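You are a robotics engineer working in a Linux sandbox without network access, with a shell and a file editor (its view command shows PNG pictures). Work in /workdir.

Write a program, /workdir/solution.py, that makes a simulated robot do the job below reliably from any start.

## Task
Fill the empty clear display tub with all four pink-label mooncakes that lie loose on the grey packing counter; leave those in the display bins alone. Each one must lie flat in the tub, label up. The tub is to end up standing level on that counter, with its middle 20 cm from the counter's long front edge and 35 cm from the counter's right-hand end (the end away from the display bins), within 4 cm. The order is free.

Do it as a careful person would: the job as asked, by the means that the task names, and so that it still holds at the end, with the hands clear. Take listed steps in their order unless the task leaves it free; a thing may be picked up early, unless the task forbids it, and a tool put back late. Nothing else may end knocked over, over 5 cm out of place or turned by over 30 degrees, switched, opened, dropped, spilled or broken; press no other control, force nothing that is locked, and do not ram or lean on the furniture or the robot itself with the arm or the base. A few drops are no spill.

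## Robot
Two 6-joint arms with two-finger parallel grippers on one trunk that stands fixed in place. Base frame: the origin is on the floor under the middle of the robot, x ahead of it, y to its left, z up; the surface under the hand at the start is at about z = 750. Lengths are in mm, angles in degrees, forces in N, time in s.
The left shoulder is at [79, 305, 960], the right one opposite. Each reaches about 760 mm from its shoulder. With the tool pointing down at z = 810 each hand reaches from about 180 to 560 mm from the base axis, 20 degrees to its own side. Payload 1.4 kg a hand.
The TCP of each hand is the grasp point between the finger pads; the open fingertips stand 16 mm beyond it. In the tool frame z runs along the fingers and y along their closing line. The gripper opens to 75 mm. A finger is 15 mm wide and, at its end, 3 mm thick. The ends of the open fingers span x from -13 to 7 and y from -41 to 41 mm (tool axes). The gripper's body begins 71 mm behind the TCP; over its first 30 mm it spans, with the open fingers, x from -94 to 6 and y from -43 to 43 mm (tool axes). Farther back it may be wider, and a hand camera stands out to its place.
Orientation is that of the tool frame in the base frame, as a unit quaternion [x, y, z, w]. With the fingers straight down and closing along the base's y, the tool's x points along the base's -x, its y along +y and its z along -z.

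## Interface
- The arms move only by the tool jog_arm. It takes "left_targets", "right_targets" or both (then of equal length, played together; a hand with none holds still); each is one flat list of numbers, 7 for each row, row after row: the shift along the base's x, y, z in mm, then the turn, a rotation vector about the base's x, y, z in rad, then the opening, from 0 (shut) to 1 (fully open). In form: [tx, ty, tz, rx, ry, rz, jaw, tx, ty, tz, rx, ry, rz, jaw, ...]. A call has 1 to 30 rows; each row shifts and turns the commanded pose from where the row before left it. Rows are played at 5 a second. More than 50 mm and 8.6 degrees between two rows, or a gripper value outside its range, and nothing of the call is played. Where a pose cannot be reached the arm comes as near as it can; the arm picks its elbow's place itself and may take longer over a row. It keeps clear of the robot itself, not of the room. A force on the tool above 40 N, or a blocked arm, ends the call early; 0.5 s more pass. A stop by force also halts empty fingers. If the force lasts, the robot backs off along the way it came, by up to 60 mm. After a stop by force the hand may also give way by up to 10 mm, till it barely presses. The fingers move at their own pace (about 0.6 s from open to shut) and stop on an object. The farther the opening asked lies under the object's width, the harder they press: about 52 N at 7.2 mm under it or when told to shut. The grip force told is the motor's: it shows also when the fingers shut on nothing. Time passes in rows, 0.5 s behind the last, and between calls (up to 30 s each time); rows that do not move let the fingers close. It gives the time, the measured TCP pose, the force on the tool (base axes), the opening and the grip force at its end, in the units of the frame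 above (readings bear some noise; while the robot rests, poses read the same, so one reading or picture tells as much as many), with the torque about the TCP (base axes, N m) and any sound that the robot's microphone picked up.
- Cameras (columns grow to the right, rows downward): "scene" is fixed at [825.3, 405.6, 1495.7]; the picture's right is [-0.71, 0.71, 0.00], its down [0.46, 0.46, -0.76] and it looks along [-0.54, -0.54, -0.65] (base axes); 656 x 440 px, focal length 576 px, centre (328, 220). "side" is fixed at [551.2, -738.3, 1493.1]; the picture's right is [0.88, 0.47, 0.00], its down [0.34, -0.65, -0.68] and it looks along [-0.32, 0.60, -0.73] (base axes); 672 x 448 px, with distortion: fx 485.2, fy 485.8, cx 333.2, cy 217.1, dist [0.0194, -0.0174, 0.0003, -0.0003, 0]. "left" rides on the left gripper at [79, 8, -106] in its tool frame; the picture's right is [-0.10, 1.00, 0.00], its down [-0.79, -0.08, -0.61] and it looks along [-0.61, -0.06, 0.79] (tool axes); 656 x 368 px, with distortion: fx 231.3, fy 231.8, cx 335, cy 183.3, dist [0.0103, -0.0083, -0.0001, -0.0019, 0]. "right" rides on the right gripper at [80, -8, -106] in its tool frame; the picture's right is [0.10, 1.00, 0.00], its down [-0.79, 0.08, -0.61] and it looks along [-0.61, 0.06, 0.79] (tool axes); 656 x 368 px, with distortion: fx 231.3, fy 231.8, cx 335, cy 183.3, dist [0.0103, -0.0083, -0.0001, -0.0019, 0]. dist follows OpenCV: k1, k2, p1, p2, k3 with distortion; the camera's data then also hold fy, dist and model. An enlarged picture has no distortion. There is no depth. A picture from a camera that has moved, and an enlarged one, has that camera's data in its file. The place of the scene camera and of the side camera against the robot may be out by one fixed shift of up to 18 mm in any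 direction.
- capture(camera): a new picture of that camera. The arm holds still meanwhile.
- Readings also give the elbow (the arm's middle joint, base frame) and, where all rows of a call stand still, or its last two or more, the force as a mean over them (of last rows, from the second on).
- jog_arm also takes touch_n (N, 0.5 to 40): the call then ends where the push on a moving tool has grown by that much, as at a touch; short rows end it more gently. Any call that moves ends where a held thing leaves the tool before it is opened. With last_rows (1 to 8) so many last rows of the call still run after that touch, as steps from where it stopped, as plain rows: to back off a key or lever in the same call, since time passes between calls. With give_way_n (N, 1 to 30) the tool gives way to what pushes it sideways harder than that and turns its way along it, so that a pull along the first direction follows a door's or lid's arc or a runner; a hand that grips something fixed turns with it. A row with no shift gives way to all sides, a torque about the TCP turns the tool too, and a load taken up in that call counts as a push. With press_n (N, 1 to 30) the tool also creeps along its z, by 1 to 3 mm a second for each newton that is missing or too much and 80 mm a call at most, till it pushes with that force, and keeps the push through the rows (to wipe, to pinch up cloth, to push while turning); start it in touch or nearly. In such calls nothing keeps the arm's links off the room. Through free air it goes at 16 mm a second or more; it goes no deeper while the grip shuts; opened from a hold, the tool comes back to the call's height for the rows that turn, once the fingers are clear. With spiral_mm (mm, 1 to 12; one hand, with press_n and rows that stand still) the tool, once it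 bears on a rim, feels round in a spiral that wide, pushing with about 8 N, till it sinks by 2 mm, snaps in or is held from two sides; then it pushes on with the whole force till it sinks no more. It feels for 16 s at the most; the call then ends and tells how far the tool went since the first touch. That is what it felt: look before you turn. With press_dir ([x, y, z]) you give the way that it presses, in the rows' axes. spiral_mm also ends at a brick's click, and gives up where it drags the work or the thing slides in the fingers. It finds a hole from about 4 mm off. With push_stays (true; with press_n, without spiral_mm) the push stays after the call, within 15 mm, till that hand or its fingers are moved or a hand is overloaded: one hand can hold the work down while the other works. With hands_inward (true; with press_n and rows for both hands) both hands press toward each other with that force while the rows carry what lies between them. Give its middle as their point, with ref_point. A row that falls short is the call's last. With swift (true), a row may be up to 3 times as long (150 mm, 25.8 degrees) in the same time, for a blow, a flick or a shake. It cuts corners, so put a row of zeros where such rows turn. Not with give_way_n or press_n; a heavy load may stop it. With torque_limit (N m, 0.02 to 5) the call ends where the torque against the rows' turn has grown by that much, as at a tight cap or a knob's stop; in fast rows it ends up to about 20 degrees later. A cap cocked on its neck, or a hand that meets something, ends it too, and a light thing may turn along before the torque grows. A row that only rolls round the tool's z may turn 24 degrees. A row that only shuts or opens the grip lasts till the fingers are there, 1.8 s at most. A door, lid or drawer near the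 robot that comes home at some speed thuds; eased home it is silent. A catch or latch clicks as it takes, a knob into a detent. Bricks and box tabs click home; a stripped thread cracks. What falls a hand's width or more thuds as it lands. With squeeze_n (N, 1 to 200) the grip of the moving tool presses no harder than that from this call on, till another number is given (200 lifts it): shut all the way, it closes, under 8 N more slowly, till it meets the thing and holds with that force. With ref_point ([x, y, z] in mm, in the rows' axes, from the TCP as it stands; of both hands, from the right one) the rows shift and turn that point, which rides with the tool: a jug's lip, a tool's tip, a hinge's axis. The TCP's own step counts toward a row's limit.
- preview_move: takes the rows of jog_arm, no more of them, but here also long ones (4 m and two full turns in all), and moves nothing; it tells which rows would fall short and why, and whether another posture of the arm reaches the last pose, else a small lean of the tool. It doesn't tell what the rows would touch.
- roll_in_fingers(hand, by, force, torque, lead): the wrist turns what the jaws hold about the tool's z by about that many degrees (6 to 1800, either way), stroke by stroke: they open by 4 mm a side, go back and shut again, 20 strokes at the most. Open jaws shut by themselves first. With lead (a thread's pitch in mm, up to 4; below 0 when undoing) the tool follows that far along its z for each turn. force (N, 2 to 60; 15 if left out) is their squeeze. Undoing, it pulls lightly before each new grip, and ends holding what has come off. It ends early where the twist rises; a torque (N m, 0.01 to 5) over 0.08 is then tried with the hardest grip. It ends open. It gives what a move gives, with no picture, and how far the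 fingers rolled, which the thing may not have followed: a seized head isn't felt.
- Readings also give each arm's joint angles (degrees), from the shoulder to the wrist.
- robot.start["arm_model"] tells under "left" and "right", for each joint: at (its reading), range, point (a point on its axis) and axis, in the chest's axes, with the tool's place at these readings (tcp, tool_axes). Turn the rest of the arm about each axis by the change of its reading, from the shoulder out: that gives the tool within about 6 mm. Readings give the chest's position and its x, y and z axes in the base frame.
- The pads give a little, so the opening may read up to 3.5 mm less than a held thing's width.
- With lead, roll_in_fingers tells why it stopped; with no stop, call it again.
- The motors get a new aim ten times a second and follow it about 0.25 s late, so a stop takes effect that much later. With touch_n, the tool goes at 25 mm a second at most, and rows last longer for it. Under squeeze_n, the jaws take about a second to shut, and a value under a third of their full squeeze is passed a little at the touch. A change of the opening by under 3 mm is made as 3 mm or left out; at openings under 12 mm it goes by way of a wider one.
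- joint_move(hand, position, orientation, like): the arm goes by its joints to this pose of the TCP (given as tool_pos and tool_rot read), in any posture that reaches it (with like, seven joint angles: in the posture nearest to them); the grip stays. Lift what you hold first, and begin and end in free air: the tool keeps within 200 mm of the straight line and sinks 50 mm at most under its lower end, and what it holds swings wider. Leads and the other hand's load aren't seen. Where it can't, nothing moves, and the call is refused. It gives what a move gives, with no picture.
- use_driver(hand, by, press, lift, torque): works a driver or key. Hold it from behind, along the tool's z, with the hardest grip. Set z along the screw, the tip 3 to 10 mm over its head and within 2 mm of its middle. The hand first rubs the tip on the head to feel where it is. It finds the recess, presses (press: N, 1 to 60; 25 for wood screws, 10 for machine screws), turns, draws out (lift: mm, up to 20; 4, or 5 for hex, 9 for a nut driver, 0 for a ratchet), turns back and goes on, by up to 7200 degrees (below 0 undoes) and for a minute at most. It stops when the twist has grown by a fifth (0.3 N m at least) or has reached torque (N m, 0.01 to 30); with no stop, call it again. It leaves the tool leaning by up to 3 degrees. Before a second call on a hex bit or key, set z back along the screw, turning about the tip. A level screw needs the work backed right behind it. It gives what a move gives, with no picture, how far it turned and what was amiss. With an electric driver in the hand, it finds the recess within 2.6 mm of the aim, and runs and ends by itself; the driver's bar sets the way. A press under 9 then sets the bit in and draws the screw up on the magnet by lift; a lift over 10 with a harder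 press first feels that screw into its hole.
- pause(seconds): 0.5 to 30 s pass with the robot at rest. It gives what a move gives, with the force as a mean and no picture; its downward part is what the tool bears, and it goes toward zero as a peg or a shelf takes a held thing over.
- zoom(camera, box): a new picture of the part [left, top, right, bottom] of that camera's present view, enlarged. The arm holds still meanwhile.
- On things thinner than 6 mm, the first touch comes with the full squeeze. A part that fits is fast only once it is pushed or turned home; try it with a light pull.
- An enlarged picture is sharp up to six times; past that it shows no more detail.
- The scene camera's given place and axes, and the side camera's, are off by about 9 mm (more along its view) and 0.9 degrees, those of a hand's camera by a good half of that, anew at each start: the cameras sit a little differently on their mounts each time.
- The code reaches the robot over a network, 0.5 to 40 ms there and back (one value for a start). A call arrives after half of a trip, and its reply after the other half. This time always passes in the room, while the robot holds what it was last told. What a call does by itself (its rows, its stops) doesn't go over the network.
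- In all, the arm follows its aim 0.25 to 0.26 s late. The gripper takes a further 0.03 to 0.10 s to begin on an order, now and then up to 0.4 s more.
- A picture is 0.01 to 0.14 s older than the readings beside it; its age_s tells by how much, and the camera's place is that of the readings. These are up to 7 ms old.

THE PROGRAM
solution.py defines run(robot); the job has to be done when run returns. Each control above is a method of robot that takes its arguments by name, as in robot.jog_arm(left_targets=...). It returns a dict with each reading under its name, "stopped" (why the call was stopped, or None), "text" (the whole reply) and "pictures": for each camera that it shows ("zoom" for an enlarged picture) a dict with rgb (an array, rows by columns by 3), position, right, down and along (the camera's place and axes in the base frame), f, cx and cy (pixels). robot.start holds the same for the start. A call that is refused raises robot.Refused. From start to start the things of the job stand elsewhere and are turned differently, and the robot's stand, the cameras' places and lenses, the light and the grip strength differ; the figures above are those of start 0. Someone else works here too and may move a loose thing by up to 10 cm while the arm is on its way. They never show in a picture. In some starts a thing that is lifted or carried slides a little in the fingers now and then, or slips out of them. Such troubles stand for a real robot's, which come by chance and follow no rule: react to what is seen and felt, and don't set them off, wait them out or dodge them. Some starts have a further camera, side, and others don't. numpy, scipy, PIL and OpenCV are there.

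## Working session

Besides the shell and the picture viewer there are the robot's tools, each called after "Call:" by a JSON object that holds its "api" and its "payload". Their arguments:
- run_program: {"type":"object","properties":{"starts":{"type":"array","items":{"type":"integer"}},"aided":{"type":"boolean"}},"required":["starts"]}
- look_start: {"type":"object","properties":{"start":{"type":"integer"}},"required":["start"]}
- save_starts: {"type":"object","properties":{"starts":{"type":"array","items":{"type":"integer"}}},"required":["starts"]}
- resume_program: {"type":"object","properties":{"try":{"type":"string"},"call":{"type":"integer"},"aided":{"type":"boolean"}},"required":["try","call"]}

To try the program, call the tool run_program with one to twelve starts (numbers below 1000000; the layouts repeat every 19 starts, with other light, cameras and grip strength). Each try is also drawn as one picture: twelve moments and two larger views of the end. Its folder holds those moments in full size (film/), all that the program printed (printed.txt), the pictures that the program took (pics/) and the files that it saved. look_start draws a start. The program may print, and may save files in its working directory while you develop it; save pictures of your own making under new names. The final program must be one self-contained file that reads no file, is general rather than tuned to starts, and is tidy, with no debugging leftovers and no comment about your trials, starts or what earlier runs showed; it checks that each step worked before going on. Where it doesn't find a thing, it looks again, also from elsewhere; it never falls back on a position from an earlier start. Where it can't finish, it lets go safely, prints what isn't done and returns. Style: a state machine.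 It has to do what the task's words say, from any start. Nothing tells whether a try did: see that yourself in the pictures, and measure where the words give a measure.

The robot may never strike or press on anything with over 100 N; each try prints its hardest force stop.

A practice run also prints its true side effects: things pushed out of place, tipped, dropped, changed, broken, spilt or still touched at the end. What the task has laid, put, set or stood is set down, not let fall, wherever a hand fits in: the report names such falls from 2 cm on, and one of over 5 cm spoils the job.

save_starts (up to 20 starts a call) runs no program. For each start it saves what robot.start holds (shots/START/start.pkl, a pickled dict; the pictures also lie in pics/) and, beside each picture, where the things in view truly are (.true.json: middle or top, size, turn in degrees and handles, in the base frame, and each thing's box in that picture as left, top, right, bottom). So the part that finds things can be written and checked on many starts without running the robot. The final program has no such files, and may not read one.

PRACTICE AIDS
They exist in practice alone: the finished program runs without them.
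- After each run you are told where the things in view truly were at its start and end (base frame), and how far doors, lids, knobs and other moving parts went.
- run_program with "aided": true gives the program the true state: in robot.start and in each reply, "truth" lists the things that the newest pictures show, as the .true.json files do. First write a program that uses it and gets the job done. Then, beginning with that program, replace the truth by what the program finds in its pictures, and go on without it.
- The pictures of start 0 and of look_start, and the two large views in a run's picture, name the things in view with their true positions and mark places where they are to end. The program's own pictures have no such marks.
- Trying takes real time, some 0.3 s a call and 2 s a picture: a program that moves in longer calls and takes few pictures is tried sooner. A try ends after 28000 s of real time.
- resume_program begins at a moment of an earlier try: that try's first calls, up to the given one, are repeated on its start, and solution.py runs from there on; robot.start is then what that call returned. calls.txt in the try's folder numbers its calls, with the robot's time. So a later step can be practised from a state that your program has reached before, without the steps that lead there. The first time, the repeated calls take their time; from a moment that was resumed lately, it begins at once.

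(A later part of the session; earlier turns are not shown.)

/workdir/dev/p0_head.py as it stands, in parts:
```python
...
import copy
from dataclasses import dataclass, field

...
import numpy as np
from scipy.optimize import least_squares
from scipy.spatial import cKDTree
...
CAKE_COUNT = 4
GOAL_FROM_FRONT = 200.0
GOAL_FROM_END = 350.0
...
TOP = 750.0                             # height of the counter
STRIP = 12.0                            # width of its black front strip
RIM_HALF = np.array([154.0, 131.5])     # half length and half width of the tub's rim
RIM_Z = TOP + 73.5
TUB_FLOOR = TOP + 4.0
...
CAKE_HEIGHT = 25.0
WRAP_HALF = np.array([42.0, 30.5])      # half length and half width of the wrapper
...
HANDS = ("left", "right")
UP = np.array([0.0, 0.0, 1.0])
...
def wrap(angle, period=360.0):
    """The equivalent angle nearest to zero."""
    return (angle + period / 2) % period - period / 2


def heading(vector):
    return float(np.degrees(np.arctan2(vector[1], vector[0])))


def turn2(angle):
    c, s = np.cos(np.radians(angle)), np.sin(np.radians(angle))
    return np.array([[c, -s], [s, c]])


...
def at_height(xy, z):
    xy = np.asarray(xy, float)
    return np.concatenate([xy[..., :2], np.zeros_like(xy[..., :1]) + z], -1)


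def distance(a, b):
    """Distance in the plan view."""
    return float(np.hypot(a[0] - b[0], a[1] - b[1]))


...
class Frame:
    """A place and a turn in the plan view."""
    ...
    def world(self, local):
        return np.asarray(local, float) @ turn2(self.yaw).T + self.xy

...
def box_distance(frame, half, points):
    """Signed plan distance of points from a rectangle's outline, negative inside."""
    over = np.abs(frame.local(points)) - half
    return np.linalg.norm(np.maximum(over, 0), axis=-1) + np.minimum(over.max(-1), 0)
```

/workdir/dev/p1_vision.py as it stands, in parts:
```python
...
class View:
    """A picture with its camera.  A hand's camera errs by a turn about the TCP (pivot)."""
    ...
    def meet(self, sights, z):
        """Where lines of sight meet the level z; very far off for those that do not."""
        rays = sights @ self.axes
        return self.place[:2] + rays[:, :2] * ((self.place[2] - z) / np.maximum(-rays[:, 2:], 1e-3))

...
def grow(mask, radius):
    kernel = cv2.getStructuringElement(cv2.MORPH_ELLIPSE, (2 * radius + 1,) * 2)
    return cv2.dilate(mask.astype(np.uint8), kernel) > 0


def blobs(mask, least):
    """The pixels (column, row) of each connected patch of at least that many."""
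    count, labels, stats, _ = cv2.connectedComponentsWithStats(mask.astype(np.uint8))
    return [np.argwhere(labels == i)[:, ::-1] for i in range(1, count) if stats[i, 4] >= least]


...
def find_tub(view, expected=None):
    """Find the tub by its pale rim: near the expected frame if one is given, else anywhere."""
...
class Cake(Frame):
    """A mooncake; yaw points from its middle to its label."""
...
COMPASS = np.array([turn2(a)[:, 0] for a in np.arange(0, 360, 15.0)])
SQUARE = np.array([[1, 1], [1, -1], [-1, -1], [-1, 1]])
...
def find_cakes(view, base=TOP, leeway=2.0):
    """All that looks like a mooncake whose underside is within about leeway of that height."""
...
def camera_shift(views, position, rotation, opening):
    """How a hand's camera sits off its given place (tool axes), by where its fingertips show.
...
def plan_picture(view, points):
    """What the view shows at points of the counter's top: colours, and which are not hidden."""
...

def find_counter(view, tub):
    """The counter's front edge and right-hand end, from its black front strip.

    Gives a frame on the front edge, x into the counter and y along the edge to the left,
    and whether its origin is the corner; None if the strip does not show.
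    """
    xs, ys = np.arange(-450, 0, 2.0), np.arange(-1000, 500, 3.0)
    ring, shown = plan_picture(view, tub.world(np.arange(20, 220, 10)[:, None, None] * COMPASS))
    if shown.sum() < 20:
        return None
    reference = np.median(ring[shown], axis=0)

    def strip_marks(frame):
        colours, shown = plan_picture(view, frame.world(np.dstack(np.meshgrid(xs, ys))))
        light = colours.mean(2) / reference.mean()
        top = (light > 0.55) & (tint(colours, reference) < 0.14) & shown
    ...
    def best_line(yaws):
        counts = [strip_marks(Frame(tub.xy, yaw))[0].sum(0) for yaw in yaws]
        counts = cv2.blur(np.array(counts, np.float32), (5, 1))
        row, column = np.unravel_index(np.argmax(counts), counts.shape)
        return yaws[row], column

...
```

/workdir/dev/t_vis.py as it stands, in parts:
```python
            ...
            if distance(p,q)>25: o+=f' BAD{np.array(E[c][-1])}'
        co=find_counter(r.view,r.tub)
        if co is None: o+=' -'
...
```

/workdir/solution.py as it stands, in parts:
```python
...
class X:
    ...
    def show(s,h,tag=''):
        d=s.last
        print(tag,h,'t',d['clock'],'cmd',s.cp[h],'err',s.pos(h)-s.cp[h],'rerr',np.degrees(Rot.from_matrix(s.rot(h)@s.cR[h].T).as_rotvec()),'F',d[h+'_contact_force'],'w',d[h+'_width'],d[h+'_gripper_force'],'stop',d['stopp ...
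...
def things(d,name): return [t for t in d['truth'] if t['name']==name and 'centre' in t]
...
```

View /workdir/tmp/a.png

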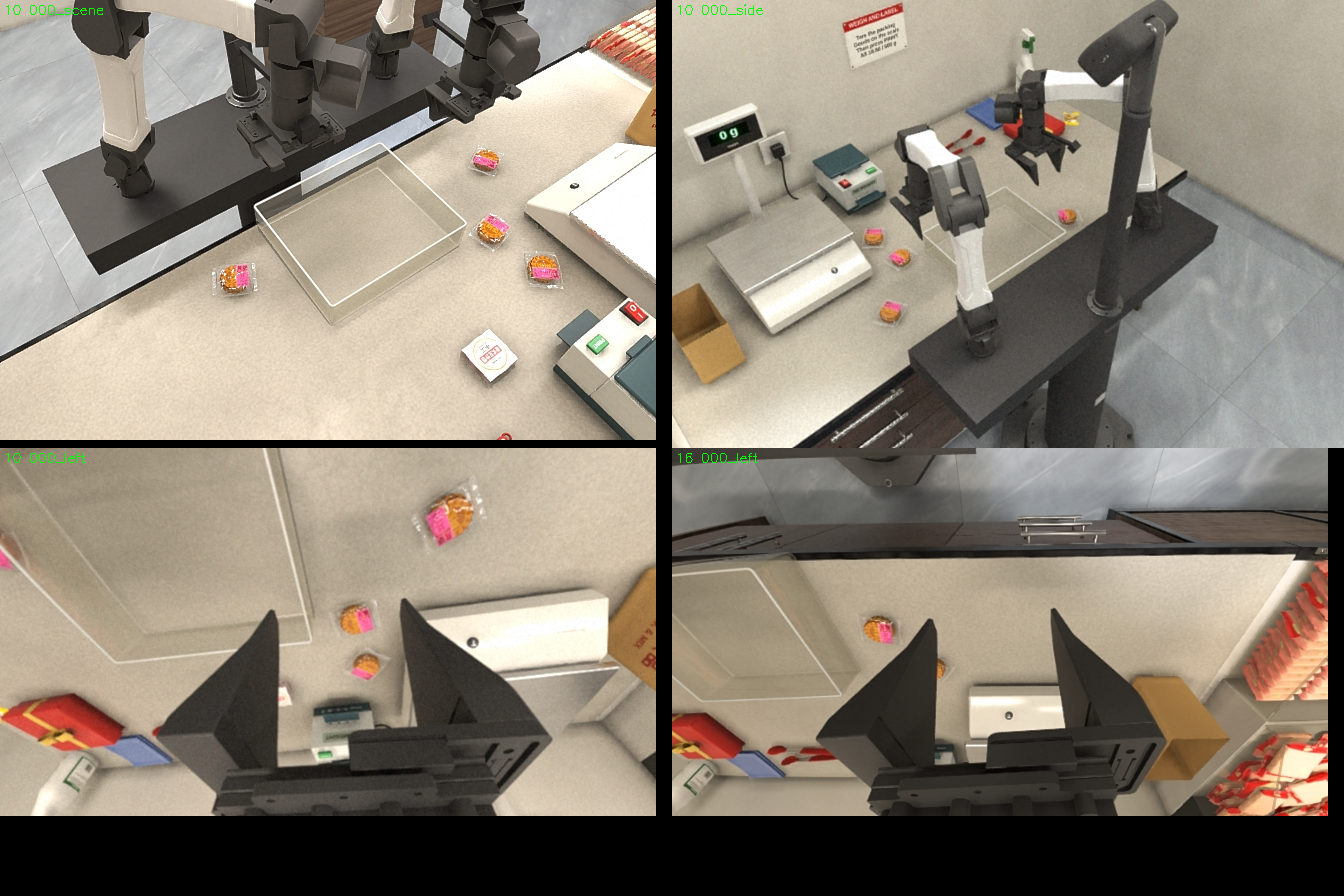

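```bash
cd /workdir && cat > dev/p2_arm.py <<'E'


# ---------------------------------------------------------------- the arms

BASES = {"left": np.array([60.0, 300.0]), "right": np.array([60.0, -300.0])}
SHOULDER_Z, SHOULDER_OUT = 960.0, 20.0
UPPER_ARM, FOREARM, FOREARM_KINK, WRIST = 264.0, 252.2, 13.76, 74.0
TCP_FROM_WRIST = np.array([44.0, 0.0, 166.3])
OPENING = 75.0


def orientation(yaw, tilt):
    """Tool axes: the jaws close level, the fingers lean from straight down toward yaw."""
    angles = np.stack(np.broadcast_arrays(yaw, 180.0 - np.asarray(tilt)), -1)
    return Rotation.from_euler("ZY", angles, degrees=True).as_matrix()


def joint_slack(hand, positions, rotations):
    """Degrees left to the nearest joint limit or to a straight elbow; negative out of reach."""
    wrist = positions - rotations @ TCP_FROM_WRIST - at_height(BASES[hand], SHOULDER_Z)
    swing = np.arctan2(wrist[:, 1], wrist[:, 0])
    in_plane = Rotation.from_rotvec(-swing[:, None] * UP).as_matrix() @ rotations
    pitch = np.arctan2(in_plane[:, 0, 2], in_plane[:, 2, 2]) % (2 * np.pi)
    sideways = np.degrees(np.arcsin(np.clip(in_plane[:, 1, 2], -1, 1)))
    roll = np.degrees(np.arctan2(in_plane[:, 1, 0], in_plane[:, 1, 1]))
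    out = np.hypot(wrist[:, 0], wrist[:, 1]) - SHOULDER_OUT - WRIST * np.sin(pitch)
    up = wrist[:, 2] - WRIST * np.cos(pitch)
    cosine = (out ** 2 + up ** 2 - UPPER_ARM ** 2 - FOREARM ** 2) / (2 * UPPER_ARM * FOREARM)
    bend = np.arccos(np.clip(cosine, -1, 1))
    shoulder = np.arctan2(out, up) - np.arctan2(FOREARM * np.sin(bend), UPPER_ARM + FOREARM * np.cos(bend))
    nod = np.degrees(pitch - shoulder - bend) - FOREARM_KINK
    return np.min([np.where(cosine < 1, np.degrees(bend), 100 * (1 - cosine)), 150 - np.degrees(bend),
                   88 - np.abs(nod), 88 - np.abs(sideways), 118 - np.abs(roll),
                   100 - np.abs(np.degrees(swing))], axis=0)


@dataclass
class Pose:
    xyz: np.ndarray
    yaw: float
    tilt: float

    def moved(self, shift):
        return Pose(self.xyz + shift, self.yaw, self.tilt)


class Setback(Exception):
    """A step has not worked out."""


class Arm:
    """One arm with its gripper and camera.  Every move starts from where the tool reads."""

    def __init__(self, robot, hand):
        self.robot, self.hand = robot, hand
        self.base = BASES[hand]
        self.jaw = 1.0
        self.camera_shift = np.zeros(3)
        self.read(robot.start)

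    def read(self, reply):
        self.position = np.array(reply[f"{self.hand}_tool_pos"])
        self.rotation = Rotation.from_quat(reply[f"{self.hand}_tool_rot"]).as_matrix()
        self.width = reply[f"{self.hand}_width"]

    @property
    def pose(self):
        yaw = wrap(heading(self.rotation[:, 1]) - 90)
        fingers = self.rotation[:, 2]
        return Pose(self.position, yaw, heading([-fingers[2], fingers[:2] @ turn2(yaw)[:, 0]]))

    def play(self, rows, **options):
        """Play rows of shift and turn; gives the reason if they were cut short."""
        for first in range(0, len(rows), 30):
            targets = [float(v) for row in rows[first:first + 30] for v in (*row, self.jaw)]
            reply = self.robot.jog_arm(**{f"{self.hand}_targets": targets}, **options)
            self.read(reply)
            if reply["stopped"]:
                return reply["stopped"]
        return None

    def glide(self, goal, step=45.0, **options):
        """Ease along a straight line to a pose; gives the reason if that was cut short."""
        start = self.pose
        turn = np.array([goal.yaw - start.yaw, goal.tilt - start.tilt])
        count = int(np.pi / 2 * max(np.linalg.norm(goal.xyz - start.xyz) / step, np.linalg.norm(turn) / 6)) + 1
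        shares = (1 - np.cos(np.linspace(0, np.pi, count + 1))) / 2
        rotations = orientation(start.yaw + shares * turn[0], start.tilt + shares * turn[1])
        turns = Rotation.from_matrix(rotations[1:] @ rotations[:-1].transpose(0, 2, 1)).as_rotvec()
        return self.play(np.c_[np.diff(shares)[:, None] * (goal.xyz - start.xyz), turns], **options)

    def move(self, goal, within=20.0, step=45.0):
        """Go to a pose, and make up for the joints' give until the tool reads near enough."""
        for _ in range(4):
            stopped = self.glide(goal, step)
            if stopped:
                raise Setback(f"the {self.hand} arm was {stopped}")
            if np.linalg.norm(goal.xyz - self.position) < within:
                return
        if np.linalg.norm(goal.xyz - self.position) > within + 15:
            raise Setback(f"the {self.hand} arm does not get to {goal.xyz.round()}")

    def lower(self, goal, touch=12.0):
        """Go down gently to a pose or to a firm touch; gives the height still missing."""
        for _ in range(3):
            before = self.position[2]
            stopped = self.glide(goal, 12.0, touch_n=touch)
            missing = self.position[2] - goal.xyz[2]
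            if missing < 2.5 or stopped and before - self.position[2] < 3:
                break
        return missing

    def grip(self, opening, force):
        """Move the fingers toward an opening, pressing no harder than the force."""
        self.jaw = opening / OPENING
        self.play(np.zeros((7, 6)), squeeze_n=force)

    def look(self):
        view = View(self.robot.capture(camera=self.hand)["pictures"][self.hand], self.position)
        view.place += self.rotation @ self.camera_shift
        return view
E
cat > dev/p3_plan.py <<'E'


# ---------------------------------------------------------------- choosing poses

TRAVEL_Z = TOP + 155.0          # the hands and their loads pass over all that stands near
CLUTTER_HEIGHT = 120.0          # assumed for things that are neither cake nor tub
GRIP_HEIGHT = 19.0              # of the TCP above a cake's underside
SLOT = np.array([62.0, 48.0])   # the cakes' places, from the tub's middle
TILTS = np.arange(0.0, 56.0, 5.0)
SWINGS = np.arange(-90.0, 91.0, 10.0)
RELAY_COST = 30.0
BARRED = 1000.0


def hand_outline():
    """Points on the open fingers, their rack and the camera, in the tool's axes."""
    points = []
    for z, front, side in [(16, -6, 40.5), (4, -17, 42), (-10, -31, 45), (-22, -43, 51),
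                           (-33, -55, 58), (-50, -100, 67), (-68, -100, 67)]:
        along = np.linspace(front, 7, 2 + (7 - front) // 15)
        points += [(x, y, z) for x in along for y in (-side, side)]
        if side > 60:
            points += [(x, y, z) for x in (front, 7) for y in np.linspace(-52, 52, 8)]
    points += [(86 + x, y, z - 128) for x, z in 15 * COMPASS[::4] for y in np.linspace(-28, 28, 5)]
    return np.array(points + [(x, 0, -120) for x in (10, 25, 40, 55)], float)


HAND_OUTLINE = hand_outline()
CAMERA_PLACE = np.array([80.0, 0.0, -106.0])


@dataclass
class Surroundings:
    """What a hand has to keep clear of."""
    tub: Frame
    cakes: list
    clutter: np.ndarray = field(default_factory=lambda: np.zeros((0, 2)))

    def without(self, cake):
        return Surroundings(self.tub, [c for c in self.cakes if c is not cake], self.clutter)

    def in_tub(self, xy):
        return box_distance(self.tub, RIM_HALF, xy) < 0

    def gaps(self, points):
        """How far points are from the tub's walls, from each cake and from the clutter."""
        plan, z = points[..., :2], points[..., 2]
        columns = [(np.abs(box_distance(self.tub, RIM_HALF - 2, plan)) - 2, RIM_Z + 2)]
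        columns += [(np.linalg.norm(plan - c.xy, axis=-1) - WRAP_HALF[1], c.base + CAKE_HEIGHT) for c in self.cakes]
        if len(self.clutter):
            columns.append((cKDTree(self.clutter).query(plan)[0], TOP + CLUTTER_HEIGHT))
        return [np.hypot(np.maximum(gap, 0), np.maximum(z - top, 0)) for gap, top in columns]


def entry_height(around, xy):
    """From how high a hand comes straight down to a place."""
    return 85.0 if around.in_tub(xy) else 36.0


def grip_position(xy, base, yaw, tilt):
    """Where the TCP is when the pads' ends are beside the middle of a cake."""
    short = 3.0 + 6.0 * np.sin(np.radians(tilt))
    ahead = np.stack([np.cos(np.radians(yaw)), np.sin(np.radians(yaw))], -1)
    return at_height(xy - np.asarray(short)[..., None] * ahead, base + GRIP_HEIGHT)


def over(hand, pose):
    """The pose at travel height from which a hand comes down to the given one."""
    outward = pose.xyz[:2] - BASES[hand]
    reach = np.linalg.norm(outward)
    back = np.clip(reach - 400, 0, 45) * outward / reach
    return Pose(at_height(pose.xyz[:2] - back, TRAVEL_Z), pose.yaw, pose.tilt)


@dataclass
class Options:
    """The ways in which a hand can be at a cake's place: a cost for each tilt and yaw."""
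    xy: np.ndarray
    base: float
    yaws: np.ndarray
    costs: np.ndarray

    def pose(self, tilt_index):
        yaw, tilt = self.yaws[self.costs[tilt_index].argmin()], TILTS[tilt_index]
        return Pose(grip_position(self.xy, self.base, yaw, tilt), yaw, tilt)


def hand_options(hand, xy, base, around):
    """Rate the poses at a cake's place by the room left to the joints and round the hand."""
    yaws = heading(xy - BASES[hand]) + SWINGS
    swing, tilt = (grid.ravel() for grid in np.meshgrid(SWINGS, TILTS))
    yaw = np.tile(yaws, len(TILTS))
    positions, rotations = grip_position(xy, base, yaw, tilt), orientation(yaw, tilt)
    slack = np.minimum(joint_slack(hand, positions, rotations),
                       joint_slack(hand, positions + (entry_height(around, xy) - 5) * UP, rotations))
    costs = BARRED * (slack < 2) + 8 * np.clip(1 - slack / 35, 0, 1) ** 2 + (swing / 90) ** 2 + (tilt / 40) ** 2
    points = positions[:, None] + HAND_OUTLINE @ rotations.transpose(0, 2, 1)
    floor = points[:, HAND_OUTLINE[:, 2] < -40, 2] - TOP
    for gap in around.gaps(points) + [floor]:
        least = gap.min(1)
        costs += 12 * np.clip(1 - least / 28, 0, 1) ** 2 + 10 * np.clip(9 - least, 0, None)
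    return Options(xy, base, yaws, costs.reshape(len(TILTS), -1))


def pick_options(hand, cake, around):
    """As hand_options, preferring a grip across the wrapper's narrow way."""
    options = hand_options(hand, cake.xy, cake.base, around.without(cake))
    options.costs += 4 * np.sin(np.radians(options.yaws - cake.yaw)) ** 2
    return options


def place_options(hand, xy, around):
    return hand_options(hand, xy, TUB_FLOOR if around.in_tub(xy) else TOP, around)


def tipping_cost(change):
    """A held cake tips by as much as the hand's tilt changes."""
    return (change / 9) ** 2 + BARRED * (np.abs(change) > 26)


def transfer(pick, place):
    """The cost of the best way from a pick to a place, and the pose for the pick."""
    costs = pick.costs.min(1)[:, None] + place.costs.min(1) + tipping_cost(TILTS[:, None] - TILTS)
    return costs.min(), pick.pose(int(costs.min(1).argmin()))


def tub_slots(around):
    """For each quarter of the tub, the best place for a further cake and what it costs."""
    quarter = np.dstack(np.meshgrid(SLOT[0] + np.arange(-60, 25, 6), SLOT[1] + np.arange(-48, 19, 6))).reshape(-1, 2)
    slots = []
    for signs in SQUARE:
        spots = around.tub.world(quarter * signs)
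        costs = np.sum(((quarter - SLOT) / 12) ** 2, axis=1)
        for cake in around.cakes:
            if around.in_tub(cake.xy):
                gap = np.linalg.norm(spots - cake.xy, axis=1)
                costs += (np.maximum(92 - gap, 0) / 4) ** 2 + BARRED * (gap < 70)
        slots.append((spots[costs.argmin()], costs.min()))
    return slots


def relay_spots(around, counter):
    """Free places on the counter, those that both hands reach best first."""
    spots = counter.world(np.dstack(np.meshgrid(np.arange(100, 300, 30), np.arange(100, 1200, 30))).reshape(-1, 2))
    spots = spots[(np.min(around.gaps(at_height(spots, TOP)), axis=0) > 90) & ~around.in_tub(spots)]
    return spots[np.argsort(np.max([np.linalg.norm(spots - base, axis=1) for base in BASES.values()], axis=0))]


def choose_move(loose, around):
    """Share the tub's quarters out among the loose cakes.

    Gives the cake to take first, the hand, and its place in the tub; or None for the place
    if it has to be fetched nearer first.  Gives None if no cake is within reach.
    """
    slots = tub_slots(around)
    places = {hand: [place_options(hand, xy, around) for xy, _ in slots] for hand in HANDS}
    table, efforts = [], []
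    for cake in loose:
        picks = {hand: pick_options(hand, cake, around) for hand in HANDS}
        nearer = min(HANDS, key=lambda hand: picks[hand].costs.min())
        efforts.append(picks[nearer].costs.min())
        table.append([min([(transfer(picks[hand], places[hand][i])[0] + extra, hand, xy) for hand in HANDS]
                          + [(efforts[-1] + RELAY_COST + extra, nearer, None)], key=lambda way: way[0])
                      for i, (xy, extra) in enumerate(slots)])
    rows, columns = linear_sum_assignment([[way[0] for way in row] for row in table])
    first, slot = min(zip(rows, columns), key=lambda pair: efforts[pair[0]])
    cost, hand, xy = table[first][slot]
    return (loose[first], hand, xy) if cost < BARRED else None


def look_pose(hand, xy, span=330.0):
    """A pose from which the hand's camera sees a place from about that far, clear of the fingers."""
    yaw = np.clip(heading(xy - BASES[hand]), -75, 75)
    poses = []
    for tilt in np.arange(0.0, 51.0, 5.0):
        camera = at_height(xy, TOP) - span * orientation(yaw, tilt + 24)[:, 2]
        xyz = camera - orientation(yaw, tilt) @ CAMERA_PLACE
        poses.append(Pose(at_height(xyz, max(xyz[2], TRAVEL_Z)), yaw, tilt))
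    slack = joint_slack(hand, np.array([p.xyz for p in poses]), orientation(yaw, [p.tilt for p in poses]))
    return poses[int(np.argmax(np.minimum(slack, 12)))]
E
sed -i 's/from scipy.optimize import least_squares/from scipy.optimize import least_squares, linear_sum_assignment/' dev/p0_head.py
cat > dev/t_plan.py <<'E'
import sys,pickle,json,time
import numpy as np
src=''.join(open(f'dev/{f}.py').read() for f in('p0_head','p1_vision','p2_arm','p3_plan')); exec(src)
np.set_printoptions(precision=0,suppress=True,linewidth=200)
def layout(s):
    d=pickle.load(open(f'shots/{s}/start.pkl','rb'))
    th=[t for c in d['pictures'] for t in json.load(open(f'shots/{s}/pics/000_{c}.true.json'))['things']]
    T=[Frame(np.array(t['centre'][:2]),t['yaw']) for t in th if t['name']=='clear display tub' and 'centre' in t][0]
    top=[np.array(t['top'][:2])-[400,785] for t in th if t['name']=='packing counter'][0]
    K={tuple(t['centre']):t['yaw'] for t in th if t['name']=='mooncake'}
    return T,top,[Cake(np.array(k[:2]),y) for k,y in K.items()]
if __name__=='__main__':
  for s in map(int,sys.argv[1:]):
    T,top,cakes=layout(s)
    g=np.dstack(np.meshgrid(np.arange(310,671,10),np.arange(1015,1336,10))).reshape(-1,2)
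    cl=top+g
    A=Surroundings(T,cakes,cl); o=f'{s:2d}'; t0=time.time()
    for it in range(7):
        loose=[c for c in A.cakes if not A.in_tub(c.xy)]
        if not loose: break
        m=choose_move(loose,A)
        if m is None: o+=' NONE'; break
        c,h,xy=m
        pk=pick_options(h,c,A); B=A.without(c)
        if xy is None:
            xy=min(relay_spots(B,Frame(top,0))[:12],key=lambda p:transfer(pk,place_options(h,p,B))[0]); o+=f' RELAY{xy}'
        pl=place_options(h,xy,B); cost,p=transfer(pk,pl)
        cc=pl.costs.min(1)+tipping_cost(TILTS-p.tilt); q=pl.pose(cc.argmin())
        lp=look_pose(h,c.xy)
        sl=min(joint_slack(h,x.xyz[None],orientation([x.yaw],[x.tilt]))[0] for x in (lp,over(h,p),over(h,q)))
        o+=f' |{h[0]} t{p.tilt:.0f}>{q.tilt:.0f} m{abs(wrap(p.yaw-c.yaw,180)):.0f} c{cost:.0f} s{sl:.0f}'
        A=Surroundings(T,B.cakes+[Cake(xy,c.yaw+q.yaw-p.yaw,pl.base)],cl)
    print(o,f'{time.time()-t0:.1f}s')
E
python3 dev/t_plan.py $(seq 0 18)
python3 - <<'E'
import numpy as np,pickle
exec(''.join(open(f'/workdir/dev/{f}.py').read() for f in('p0_head','p1_vision','p2_arm')))
L=pickle.load(open('/workdir/runs/008_start2/log.pkl','rb'))
for t,r in L[:12]:
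    if 'left_tool_pos' in r:
        print(r['left_joint angles'],joint_slack('left',np.array([r['left_tool_pos']]),Rotation.from_quat([r['left_tool_rot']]).as_matrix()))
E
```

```text
 0 |r t0>0 m3 c0 s20 |r t35>35 m27 c3 s20 |r t30>30 m3 c2 s14 |r t0>0 m51 c5 s19 0.9s
 1 |r t0>0 m3 c0 s19 |r t30>30 m0 c1 s18 |r t20>20 m0 c2 s15 |l t45>40 m7 c4 s38 1.0s
 2 |r t0>0 m2 c0 s17 |l t5>5 m0 c1 s21 |l t20>20 m13 c2 s20 |l t50>35 m31 c10 s40 1.0s
 3 |l t20>20 m2 c1 s19 |l t0>5 m12 c2 s20 |r t0>5 m9 c2 s19 |l t30>30 m28 c3 s21 1.0s
 4 |l t40>45 m1 c4 s18 |r t40>35 m9 c3 s24 |l t25>25 m24 c3 s21 |r t0>5 m31 c3 s20 1.0s
 5 |r t25>25 m8 c2 s24 |l t10>10 m8 c2 s13 |r t0>0 m13 c2 s20 |l t25>25 m24 c2 s19 1.0s
 6 |l t25>25 m4 c2 s17 |r t30>30 m0 c2 s14 |l t45>45 m47 c9 s36 |r t5>5 m70 c5 s19 1.0s
 7 |l t25>25 m5 c2 s19 |r t5>5 m8 c1 s14 |l t10>10 m2 c1 s19 |l t35>35 m35 c3 s31 1.0s
 8 |r t5>5 m3 c0 s20 |l t10>10 m4 c2 s19 |l t25>25 m5 c2 s24 |l t35>35 m31 c3 s16 0.9s
 9 |l t10>10 m2 c1 s13 |r t25>25 m11 c2 s18 |r t0>0 m3 c0 s18 |l t50>40 m35 c8 s27 0.9s
10 |l t0>0 m6 c1 s20 |l t30>30 m21 c2 s22 |l t25>25 m10 c5 s20 |l t50>35 m76 c12 s13 1.0s
11 |l t5>5 m1 c0 s19 |r t10>10 m7 c1 s16 |l t35>30 m33 c4 s14 |l t25>25 m24 c6 s22 1.0s
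12 |r t25>25 m3 c1 s18 |l t30>30 m3 c2 s20 |r t20>20 m14 c2 s16 |r t0>0 m57 c4 s16 0.9s
13 |r t0>0 m3 c0 s20 |l t15>15 m4 c2 s18 |l t0>5 m4 c1 s19 |l t30>30 m7 c2 s22 1.0s
14 |r t15>15 m6 c2 s20 |r t0>0 m10 c1 s19 |r t30>30 m51 c5 s19 |l t35>35 m21 c3 s29 1.0s
15 |l t30>30 m2 c2 s16 |r t30>30 m17 c2 s21 |r t25>25 m23 c3 s21 |r t0>0 m39 c2 s18 0.9s
16 |l t25>25 m4 c2 s15 |l t5>5 m12 c2 s16 |r t0>0 m16 c1 s19 |l t40>35 m77 c6 s23 0.9s
17 |r t0>0 m6 c0 s19 |l t5>5 m0 c1 s19 |r t30>30 m14 c2 s27 |l t35>35 m17 c3 s18 0.9s
18 |r t0>0 m0 c0 s19 |l t25>25 m10 c1 s20 |l t15>15 m9 c2 s20 |l t0>5 m3 c2 s18 1.0s
[-29.3, 5.8, 0.0, 98.5, 75.4, 90.6, -29.1] [12.63776954]
[-29.3, 5.8, 0.0, 98.5, 75.4, 90.6, -29.1] [12.63870375]
[13.4, 18.6, 0.0, 87.0, 54.8, 89.6, -0.3] [33.25014415]
[13.3, 49.9, 0.0, 71.7, 8.7, 90.0, 0.0] [57.8777092]
[13.5, 68.4, 0.0, 46.2, 14.9, 90.0, 0.1] [32.49686885]
```

```bash
cd /workdir && python3 - <<'E'
s=open('dev/p1_vision.py').read()
s=s.replace('''def find_counter(view, tub):
    """The counter's front edge and right-hand end, from its black front strip.
''','''def find_counter(view, spot):
    """The counter's front edge and right-hand end, from its black strip in front of a spot on it.
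''')
s=s.replace("plan_picture(view, tub.world(np.arange(20, 220, 10)[:, None, None] * COMPASS))","plan_picture(view, spot + np.arange(20, 220, 10)[:, None, None] * COMPASS)")
s=s.replace("Frame(tub.xy, yaw)","Frame(spot, yaw)")
s+='''

def find_clutter(view, tub, cakes):
    """Places on the counter's level where a hand's camera shows outlines of other things."""
    smooth = np.log(cv2.GaussianBlur(view.balanced, (0, 0), 1.5) + 0.1)
    slope = np.hypot(*(cv2.Sobel(smooth, cv2.CV_32F, 1 - i, i) for i in (0, 1))).max(2) / 8
    edges = ((slope > 0.028) & ~grow(view.own_hand, 4)).astype(np.uint8)
    outlines = [(tub.world(SQUARE * (RIM_HALF + 35)), RIM_Z)]
    outlines += [(cake.xy + 60 * COMPASS, TOP + CAKE_HEIGHT) for cake in cakes]
    patches = blobs(edges, 40)
    if not patches:
        return np.zeros((0, 2))
    sights = view.sights(np.concatenate(patches)[::3])
    known = np.zeros(len(sights), bool)
    for share in np.linspace(0, 1, 4):
        known |= box_distance(tub, RIM_HALF, view.meet(sights, TOP + share * (RIM_Z - TOP))) < 35
        for cake in cakes:
            known |= np.linalg.norm(view.meet(sights, TOP + share * CAKE_HEIGHT) - cake.xy, axis=1) < 58
    return np.unique(np.rint(view.meet(sights[~known], TOP) / 5), axis=0) * 5
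'''
s=s.replace('''    outlines = [(tub.world(SQUARE * (RIM_HALF + 35)), RIM_Z)]
    outlines += [(cake.xy + 60 * COMPASS, TOP + CAKE_HEIGHT) for cake in cakes]
''','')
open('dev/p1_vision.py','w').write(s)
s=open('dev/t_vis.py').read().replace("find_counter(r.view,r.tub)","find_counter(r.view,r.tub.xy)"); open('dev/t_vis.py','w').write(s)
s=open('dev/p0_head.py').read()
s=s.replace("from dataclasses import dataclass, field","from dataclasses import dataclass, field, replace")
s=s.replace("STRIP = 12.0 ","COUNTER_SIZE = np.array([760.0, 1550.0])\nSTRIP = 12.0 ")
open('dev/p0_head.py','w').write(s)
E
cat > dev/p4_job.py <<'E'


# ---------------------------------------------------------------- the job

PARKED = {"left": Pose(np.array([215.0, 480.0, 1000.0]), 0.0, 0.0),
          "right": Pose(np.array([200.0, -480.0, 1005.0]), 0.0, 0.0)}
CAKE_SQUEEZE, TUB_SQUEEZE = 4.0, 18.0
MOST_SETBACKS, MOST_STEPS = 14, 250


def carried_over(thing, old, new):
    """A thing that lies to the new frame as the given one lies to the old."""
    return replace(thing, xy=new.world(old.local(thing.xy)), yaw=thing.yaw + new.yaw - old.yaw)


def facing_like(tub, other):
    """The same tub, described with the one of its two yaws that is nearer to the other's."""
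    return Frame(tub.xy, other.yaw + wrap(tub.yaw - other.yaw, 180))


def distinct(cakes):
    """The surest sighting of each cake."""
    kept = []
    for cake in sorted(cakes, key=lambda cake: (cake.label < 0.2, cake.doubt)):
        if all(distance(cake.xy, other.xy) > 45 for other in kept):
            kept.append(cake)
    return kept


class Job:
    """The state machine.  Each state does one step, checks it and gives the next state.

    survey -> choose -> inspect -> reach -> grip -> carry -> aim -> set_down -> choose ...
    With no cake left outside:  choose -> measure -> take_tub -> slide_tub -> measure -> finish.
    A step that fails leads through recover to a new survey.
    """

    def __init__(self, robot):
        self.robot = robot
        self.arms = {hand: Arm(robot, hand) for hand in HANDS}
        self.fixed_cameras = [name for name in robot.start["pictures"] if name not in HANDS]
        self.arm = self.arms["right"]       # the one at work
        self.map = None                     # Surroundings: the tub and all cakes not in a hand
        self.counter = None                 # Frame at the counter's front right corner
        self.cake = None                    # the cake being fetched
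        self.slot = None                    # its place in the tub; None to fetch it nearer first
        self.nearby = None                  # Surroundings of that cake
        self.pick = self.place = None       # the hand's poses for it
        self.holding = False
        self.failed_picks = []
        self.tub_shift = None               # what remains of the tub's way
        self.setbacks = 0

    def run(self):
        state = self.prepare
        for _ in range(MOST_STEPS):
            try:
                state = state()
            except (Setback, self.robot.Refused) as trouble:
                print(f"{state.__name__}: {trouble}")
                self.setbacks += 1
                state = self.recover if self.setbacks <= MOST_SETBACKS else None
                if state is None:
                    break
            if state is None:
                return
        self.give_up()

    # ------------------------------------------------------------ helpers

    def park(self, arm):
        if np.linalg.norm(arm.position - PARKED[arm.hand].xyz) > 30:
            self.rise(arm)
            arm.move(PARKED[arm.hand])

    def rise(self, arm):
        """Straight up out of whatever the hand is in, then to the travel height."""
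        pose = arm.pose
        if pose.xyz[2] < TRAVEL_Z - 25:
            clear = TOP + GRIP_HEIGHT + entry_height(self.map, pose.xyz[:2]) + 4
            if pose.xyz[2] < clear - 10:
                arm.move(pose.moved((clear - pose.xyz[2]) * UP), step=20.0)
            arm.move(over(arm.hand, pose), step=30.0)

    def work_with(self, hand):
        self.arm = self.arms[hand]
        for arm in self.arms.values():
            if arm is not self.arm:
                self.park(arm)

    def on_counter(self, xy, margin=0.0):
        local = self.counter.local(xy)
        return np.all((local > margin) & (local < COUNTER_SIZE - margin), axis=-1)

    def lies_well(self, cake):
        return self.map.in_tub(cake.xy) and cake.label > 0.2

    def see_tub(self, view):
        """Find the tub near where the map has it, and move it in the map with what it holds."""
        sight = find_tub(view, self.map.tub)
        if sight is None:
            raise Setback("the tub does not show where it was")
        old, sight.tub = self.map.tub, facing_like(sight.tub, self.map.tub)
        cakes = [carried_over(c, old, sight.tub) if self.map.in_tub(c.xy) else c for c in self.map.cakes]
        self.map = Surroundings(sight.tub, cakes)
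        return sight

    def see_cake(self, view, expected, within, leeway):
        """The cake that shows nearest to the expected one, and all that show."""
        seen = find_cakes(view, TUB_FLOOR if self.map.in_tub(expected.xy) else TOP, leeway)
        cake = min(seen, key=lambda c: distance(c.xy, expected.xy), default=None)
        if cake is None or distance(cake.xy, expected.xy) > within:
            raise Setback("the cake does not show where it was")
        return cake, seen

    def check_hold(self):
        if self.arm.width < 30:
            self.holding = False
            raise Setback("the cake is not in the fingers")

    # ------------------------------------------------------------ getting to know the counter

    def prepare(self):
        """Move the hands aside, and find where their cameras sit by the fingertips in view."""
        for hand, arm in self.arms.items():
            views = [View(self.robot.start["pictures"][hand], arm.position)]
            arm.move(PARKED[hand])
            shift = camera_shift(views + [arm.look()], arm.position, arm.rotation, arm.width)
            if shift is not None:
                arm.camera_shift = shift
        return self.survey

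    def survey(self):
        """Map the tub, the counter and the cakes, each as it lies to the tub."""
        for arm in self.arms.values():
            self.park(arm)
        views = [View(self.robot.capture(camera=name)["pictures"][name]) for name in self.fixed_cameras]
        sights = sorted(filter(None, map(find_tub, views)), key=lambda sight: -sight.score)
        rough = sights[0].tub if sights else self.search_tub()
        self.work_with(min(HANDS, key=lambda hand: distance(BASES[hand], rough.xy)))
        self.arm.move(look_pose(self.arm.hand, rough.xy, 390.0))
        close = find_tub(self.arm.look(), rough)
        if close is None:
            raise Setback("the tub does not show in the hand's camera")
        askew = wrap(rough.yaw - close.tub.yaw, 180)
        pivot = self.arm.position[:2]
        tub = Frame(pivot + turn2(askew) @ (close.tub.xy - pivot), rough.yaw)
        sights = [s for s in sights + [close] if distance(s.tub.xy, tub.xy) < 80]
        self.map = Surroundings(tub, [])
        if self.counter is None:
            self.counter = self.search_counter(sights)
        self.add_cakes([carried_over(cake, facing_like(sight.tub, tub), tub)
                        for sight in sights for cake in find_cakes(sight.view, TOP + 1)])
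        return self.choose if len(self.map.cakes) >= CAKE_COUNT else self.search_cakes

    def add_cakes(self, sightings):
        sightings = [c for c in sightings if self.on_counter(c.xy, -20)]
        self.map.cakes = distinct(self.map.cakes + sightings)[:CAKE_COUNT]

    def sweep(self):
        """Views of the counter from the hands, one place after the other."""
        for hand, places in (("right", [(420, -520), (420, -250), (560, -80)]),
                             ("left", [(400, 60), (620, 180), (420, 330), (380, 560)])):
            self.work_with(hand)
            for xy in places:
                self.arm.move(look_pose(hand, np.array(xy, float), 380.0))
                yield self.arm.look()

    def search_tub(self):
        for view in self.sweep():
            sight = find_tub(view)
            if sight is not None and np.sum(sight.sides > 80) >= 3:
                return sight.tub
        raise Setback("the tub shows nowhere")

    def search_cakes(self):
        for view in self.sweep():
            self.add_cakes(find_cakes(view, TOP + 1))
            if len(self.map.cakes) >= CAKE_COUNT:
                break
        return self.choose

    def search_counter(self, sights):
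        """The corner from the right hand's camera, the run of the front edge from a fixed one."""
        self.work_with("right")
        for shift in ((0, 0, 0), (-20, -130, 0), (50, 100, 0), (0, -230, -20)):
            self.arm.move(PARKED["right"].moved(shift))
            found = find_counter(self.arm.look(), self.arm.position[:2] + (230, 100))
            if found is not None and found[1]:
                break
        else:
            raise Setback("the counter's corner does not show")
        corner = found[0]
        for sight in sights:
            found = None if sight.view.on_hand else find_counter(sight.view, sight.tub.xy)
            if found is not None:
                edge = carried_over(found[0], facing_like(sight.tub, self.map.tub), self.map.tub)
                across, along = edge.local(corner.xy)
                if abs(across) < 60:
                    return Frame(edge.world([0.0, along]), edge.yaw)
        return corner

    # ------------------------------------------------------------ the cakes

    def choose(self):
        loose = [cake for cake in self.map.cakes if not self.lies_well(cake)]
        if not loose:
            if len(self.map.cakes) < CAKE_COUNT:
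                raise Setback("a cake shows nowhere")
            return self.measure
        move = choose_move(loose, self.map)
        if move is None:
            raise Setback("a cake lies out of reach")
        self.cake, hand, self.slot = move
        self.work_with(hand)
        return self.inspect

    def plan_pick(self):
        hand = self.arm.hand
        options = pick_options(hand, self.cake, self.nearby)
        for failed in self.failed_picks:
            if distance(failed.xyz, self.cake.xy) < 40:
                options.costs += 15 * (np.abs(wrap(options.yaws - failed.yaw)) < 25)
        cost, self.pick = options.costs.min(), options.pose(int(options.costs.min(1).argmin()))
        if cost >= BARRED:
            raise Setback("the cake lies out of this hand's reach")
        if self.slot is not None:
            direct, pick = transfer(options, place_options(hand, self.slot, self.map))
            if direct < cost + RELAY_COST:
                self.pick = pick

    def inspect(self):
        """Look at the cake and at what stands round it, and choose the grip."""
        self.arm.move(look_pose(self.arm.hand, self.cake.xy))
        view = self.arm.look()
        cake, seen = self.see_cake(view, self.cake, 60, 2.0)
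        self.map = self.map.without(self.cake)
        drift = self.cake.xy - cake.xy if distance(self.cake.xy, cake.xy) < 30 else np.zeros(2)
        clutter = find_clutter(view, self.map.tub, seen + self.map.cakes)
        clutter = clutter[self.on_counter(clutter, 55)]
        unseen = [c for c in self.map.cakes if all(distance(c.xy, s.xy) > 55 for s in seen)]
        self.cake, self.nearby = cake, Surroundings(self.map.tub, seen + unseen, clutter)
        self.plan_pick()
        return self.reach

    def reach(self):
        """Steer the open fingers over the cake by the hand's camera."""
        arm = self.arm
        arm.move(over(arm.hand, self.pick), within=10)
        cake, _ = self.see_cake(arm.look(), self.cake, 45, 4.0)
        drift = cake.xy - self.cake.xy
        others = [replace(c, xy=c.xy + drift) for c in self.nearby.without(self.cake).cakes]
        self.cake, self.nearby = cake, Surroundings(self.map.tub, others, self.nearby.clutter + drift)
        self.plan_pick()
        arm.move(over(arm.hand, self.pick), within=15)
        entry = entry_height(self.map, cake.xy) * UP
        for _ in range(5):
            arm.move(self.pick.moved(entry), within=3, step=25.0)
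            self.cake, _ = self.see_cake(arm.look(), self.cake, 30, 6.0)
            self.pick.xyz = grip_position(self.cake.xy, self.cake.base, self.pick.yaw, self.pick.tilt)
            ahead, aside = Frame(arm.position[:2], self.pick.yaw).local(self.pick.xyz)
            if abs(ahead) < 7 and abs(aside) < 4:
                return self.grip
        raise Setback("the hand does not settle over the cake")

    def grip(self):
        self.failed_picks.append(self.pick)
        if self.arm.lower(self.pick) > 10:
            raise Setback("the hand is held up on its way down")
        self.arm.grip(0.0, CAKE_SQUEEZE)
        self.check_hold()
        self.failed_picks.pop()
        self.holding = True
        return self.carry

    def plan_place(self):
        """The pose for the slot that was meant; failing that another slot, or a free place."""
        def ways(spots):
            for xy, extra in spots:
                options = place_options(self.arm.hand, xy, self.map)
                costs = options.costs.min(1) + tipping_cost(TILTS - self.pick.tilt) + extra
                yield costs.min(), xy, options.pose(int(costs.argmin()))

        slots = [(xy, cost + (10 if self.slot is not None and distance(xy, self.slot) > 60 else 0))
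                 for xy, cost in tub_slots(self.map)]
        best = min(ways(slots), key=lambda way: way[0])
        if best[0] > 1.5 * RELAY_COST:
            spots = relay_spots(replace(self.map, clutter=self.nearby.clutter), self.counter)
            spots = [(xy, 1.5 * RELAY_COST + rank / 2) for rank, xy in enumerate(spots[:25])]
            best = min([best, *ways(spots)], key=lambda way: way[0])
        if best[0] >= BARRED:
            raise Setback("there is no place for the cake")
        _, self.slot, self.place = best

    def carry(self):
        self.rise(self.arm)
        self.check_hold()
        self.plan_place()
        self.arm.move(over(self.arm.hand, self.place), step=35.0)
        self.check_hold()
        return self.aim if self.map.in_tub(self.slot) else self.set_down

    def aim(self):
        """See the tub from over the slot, and follow it if it is not quite there."""
        for _ in range(3):
            old = self.map.tub
            self.see_tub(self.arm.look())
            slot = self.map.tub.world(old.local(self.slot))
            shift, self.slot = slot - self.slot, slot
            if np.linalg.norm(shift) < 18:
                self.place = self.place.moved(at_height(shift, 0.0))
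                return self.set_down
            self.plan_place()
            self.arm.move(over(self.arm.hand, self.place), step=35.0)
            self.check_hold()
            if not self.map.in_tub(self.slot):
                return self.set_down
        raise Setback("the tub does not stay in its place")

    def set_down(self):
        arm = self.arm
        tipped = abs(self.place.tilt - self.pick.tilt)
        goal = self.place.moved((1 + tipped / 5) * UP)
        arm.move(self.place.moved(entry_height(self.map, self.slot) * UP), within=4, step=25.0)
        self.check_hold()
        if arm.lower(goal) > 14:
            raise Setback("the hand is held up on its way down")
        arm.grip(OPENING, CAKE_SQUEEZE)
        self.holding = False
        self.rise(arm)
        cake, _ = self.see_cake(arm.look(), Cake(self.slot, 0.0), 40, 4.0)
        self.map.cakes.append(cake)
        return self.choose

    # ------------------------------------------------------------ the tub

    def measure(self):
        """See how far the tub stands from its place, with it and the corner in one picture."""
        goal = self.counter.world([GOAL_FROM_FRONT, GOAL_FROM_END])
        self.tub_shift = goal - self.map.tub.xy
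        if np.linalg.norm(self.tub_shift) > 70:
            return self.take_tub
        self.work_with("right")
        for spot in ((15, 260), (0, 200), (35, 310)):
            self.arm.move(Pose(at_height(self.counter.world(spot), PARKED["right"].xyz[2]), self.counter.yaw, 0.0))
            sight = self.see_tub(self.arm.look())
            found = find_counter(sight.view, sight.tub.xy)
            if found is not None and found[1] and distance(found[0].xy, self.counter.xy) < 80:
                self.counter = found[0]
                self.tub_shift = self.counter.world([GOAL_FROM_FRONT, GOAL_FROM_END]) - sight.tub.xy
                return self.take_tub if np.linalg.norm(self.tub_shift) > 12 else self.finish
        self.counter = None
        raise Setback("the counter's corner does not show where it was")

    def wall_pose(self):
        """The right hand astride the middle of the tub's right-hand wall."""
        tub = self.map.tub
        middles = tub.world(np.r_[np.diag(RIM_HALF - 1), -np.diag(RIM_HALF - 1)])
        xyz = at_height(middles[middles[:, 1].argmin()], RIM_Z - 19)
        yaw = wrap(tub.yaw, 90)
        tilts = np.arange(10.0, 41.0, 5.0)
        slack = np.min([joint_slack("right", np.tile(xyz + shift, (len(tilts), 1)), orientation(yaw, tilts))
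                        for shift in (60 * UP, at_height(self.tub_shift, 0.0))], axis=0)
        return Pose(xyz, yaw, tilts[np.argmax(np.minimum(slack, 20))])

    def take_tub(self):
        self.work_with("right")
        arm, before = self.arm, self.map.tub.xy
        arm.move(over("right", self.wall_pose()), within=10)
        if distance(self.see_tub(arm.look()).tub.xy, before) > 40:
            return self.measure
        pose = self.wall_pose()
        arm.grip(55.0, TUB_SQUEEZE)
        arm.move(pose.moved(55 * UP), within=4, step=25.0)
        if arm.lower(pose) > 10:
            raise Setback("the hand is held up on its way down")
        arm.grip(0.0, TUB_SQUEEZE)
        if arm.width > 15:
            raise Setback("the fingers have met something else than the wall")
        return self.slide_tub

    def slide_tub(self):
        arm, tub = self.arm, self.map.tub
        arm.move(arm.pose.moved(at_height(self.tub_shift, 0.0)), within=5, step=18.0)
        arm.grip(55.0, TUB_SQUEEZE)
        arm.move(arm.pose.moved(55 * UP), step=20.0)
        arm.grip(OPENING, TUB_SQUEEZE)
        moved = Frame(tub.xy + self.tub_shift, tub.yaw)
        self.map = Surroundings(moved, [carried_over(cake, tub, moved) for cake in self.map.cakes])
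        self.rise(arm)
        return self.measure

    # ------------------------------------------------------------ endings

    def finish(self):
        for arm in self.arms.values():
            self.park(arm)
        print("Done: the four cakes lie in the tub, and it stands at its place.")

    def let_go(self):
        """Put a held cake back where it was, open the fingers and lift the hand clear."""
        arm = self.arm
        if self.holding and arm.width > 30:
            self.rise(arm)
            arm.move(over(arm.hand, self.pick), step=30.0)
            arm.move(self.pick.moved(entry_height(self.map, self.pick.xyz[:2]) * UP), within=5, step=25.0)
            arm.lower(self.pick.moved(2 * UP))
        self.holding = False
        arm.grip(OPENING, CAKE_SQUEEZE)
        self.rise(arm)

    def recover(self):
        self.let_go()
        return self.survey

    def give_up(self):
        try:
            self.let_go()
            for arm in self.arms.values():
                self.park(arm)
        except (Setback, self.robot.Refused) as trouble:
            print(f"give_up: {trouble}")
        print("Not done.")


def run(robot):
    Job(robot).run()
E
cat > dev/p9_debug.py <<'E'


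# ================= practice harness
import pickle as _pk
np.set_printoptions(precision=1, suppress=True, linewidth=220)
_LOG = []
class _R:
    def __init__(s, r):
        s.r = r; s.start = r.start; s.Refused = r.Refused; s.truth = {}; s.n = 0; s.last = r.start; s.state = ''
        s.note(r.start)
    def note(s, d):
        if d.get('truth'): s.truth = d['truth']
    def jog_arm(s, **k):
        d = s.r.jog_arm(**k); s.n += 1; s.last = d
        h = 'left' if 'left_targets' in k else 'right'
        if d['stopped']: print('   STOP', s.n, d['stopped'][:150], d[h + '_tool_pos'], d[h + '_contact_force'])
        _LOG.append(dict(kind='jog', n=s.n, state=s.state, hand=h, args={a: b for a, b in k.items()}, reply={a: b for a, b in d.items() if a != 'pictures'}))
        return d
    def capture(s, **k):
        d = s.r.capture(**k); s.n += 1; s.note(d)
        c = k['camera']; p = dict(d['pictures'][c]); p['rgb'] = cv2.imencode('.png', p['rgb'])[1]
        _LOG.append(dict(kind='cap', n=s.n, state=s.state, camera=c, picture=p, truth=d.get('truth'), last={a: b for a, b in s.last.items() if a not in ('pictures', 'arm_model')},
                         shift=_J.arms[c].camera_shift.copy() if c in HANDS else None, tub=_J.map.tub if _J.map else None))
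        _LOG[-1]['tub'] = _LOG[-1]['tub'] and (_LOG[-1]['tub'].xy.copy(), _LOG[-1]['tub'].yaw)
        return d
    def __getattr__(s, a): return getattr(s.r, a)
def _true(name, xy):
    ts = [t for t in (_J.robot.truth or []) if t['name'] == name and 'centre' in t]
    return np.array(min(ts, key=lambda t: distance(t['centre'], xy))['centre']) if ts else None
def _fc(c):
    t = _true('mooncake', c.xy)
    return f"{c.xy} y{wrap(c.yaw):.0f} b{c.base:.1f} l{c.label:.2f} m{c.misfit:.1f}" + ('' if t is None else f" err{c.xy - t[:2]}")
def _wrap_state(name):
    f = getattr(Job, name)
    def g(self):
        self.robot.state = name
        nxt = f(self); a = self.arm; o = ''
        if name in ('survey', 'search_cakes'):
            t = _true('clear display tub', self.map.tub.xy)
            o = f"tub {self.map.tub.xy} {self.map.tub.yaw:.1f} true {t} counter {self.counter.xy} {self.counter.yaw:.1f}" + ''.join('\n      ' + _fc(c) for c in self.map.cakes)
        if name == 'prepare': o = str([x.camera_shift for x in self.arms.values()])
        if name == 'choose' and nxt == self.inspect: o = f"{a.hand} {self.cake.xy} -> {self.slot}"
        if name == 'inspect':
            d = np.linalg.norm(self.nearby.clutter - self.cake.xy, axis=1)
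            o = f"{_fc(self.cake)} pick {self.pick.yaw:.0f}/{self.pick.tilt:.0f} clutter {np.sum(d < 150)} nearest {d.min() if len(d) else 0:.0f}"
        if name == 'reach': o = f"{_fc(self.cake)} pick {self.pick.yaw:.0f}/{self.pick.tilt:.0f}"
        if name == 'grip': o = f"off {a.position - self.pick.xyz} z {a.position[2]} w {a.width}"
        if name in ('carry', 'aim'): o = f"slot {self.slot} {self.place.yaw:.0f}/{self.place.tilt:.0f} w {a.width} tub {self.map.tub.xy} {self.map.tub.yaw:.1f}"
        if name == 'set_down': o = _fc(self.map.cakes[-1]) + f" off slot {self.map.cakes[-1].xy - self.slot}"
        if name in ('measure', 'take_tub', 'slide_tub'): o = f"shift {self.tub_shift} tub {self.map.tub.xy} {self.map.tub.yaw:.1f} true {_true('clear display tub', self.map.tub.xy)} counter {self.counter.xy} {self.counter.yaw:.1f} w {a.width}"
        print(f"[{self.robot.n} {self.robot.last['clock']:.0f}s] {name} {o}")
        return nxt
    g.__name__ = name
    setattr(Job, name, g)
for _n in 'prepare survey search_cakes choose inspect reach grip carry aim set_down measure take_tub slide_tub finish recover'.split():
    _wrap_state(_n)
def run(robot):
    global _J
    _J = Job(_R(robot))
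    try: _J.run()
    finally: _pk.dump(_LOG, open('log.pkl', 'wb'))
E
cat > mk.sh <<'E'
#!/bin/bash
cd /workdir
cat dev/p0_head.py dev/p1_vision.py dev/p2_arm.py dev/p3_plan.py dev/p4_job.py > solution.py
if [ "$1" != final ]; then cat dev/p9_debug.py $2 >> solution.py; fi
python3 -c "import solution" && wc -l solution.py
E
chmod +x mk.sh && ./mk.sh dev
```

```text
1324 solution.py
```

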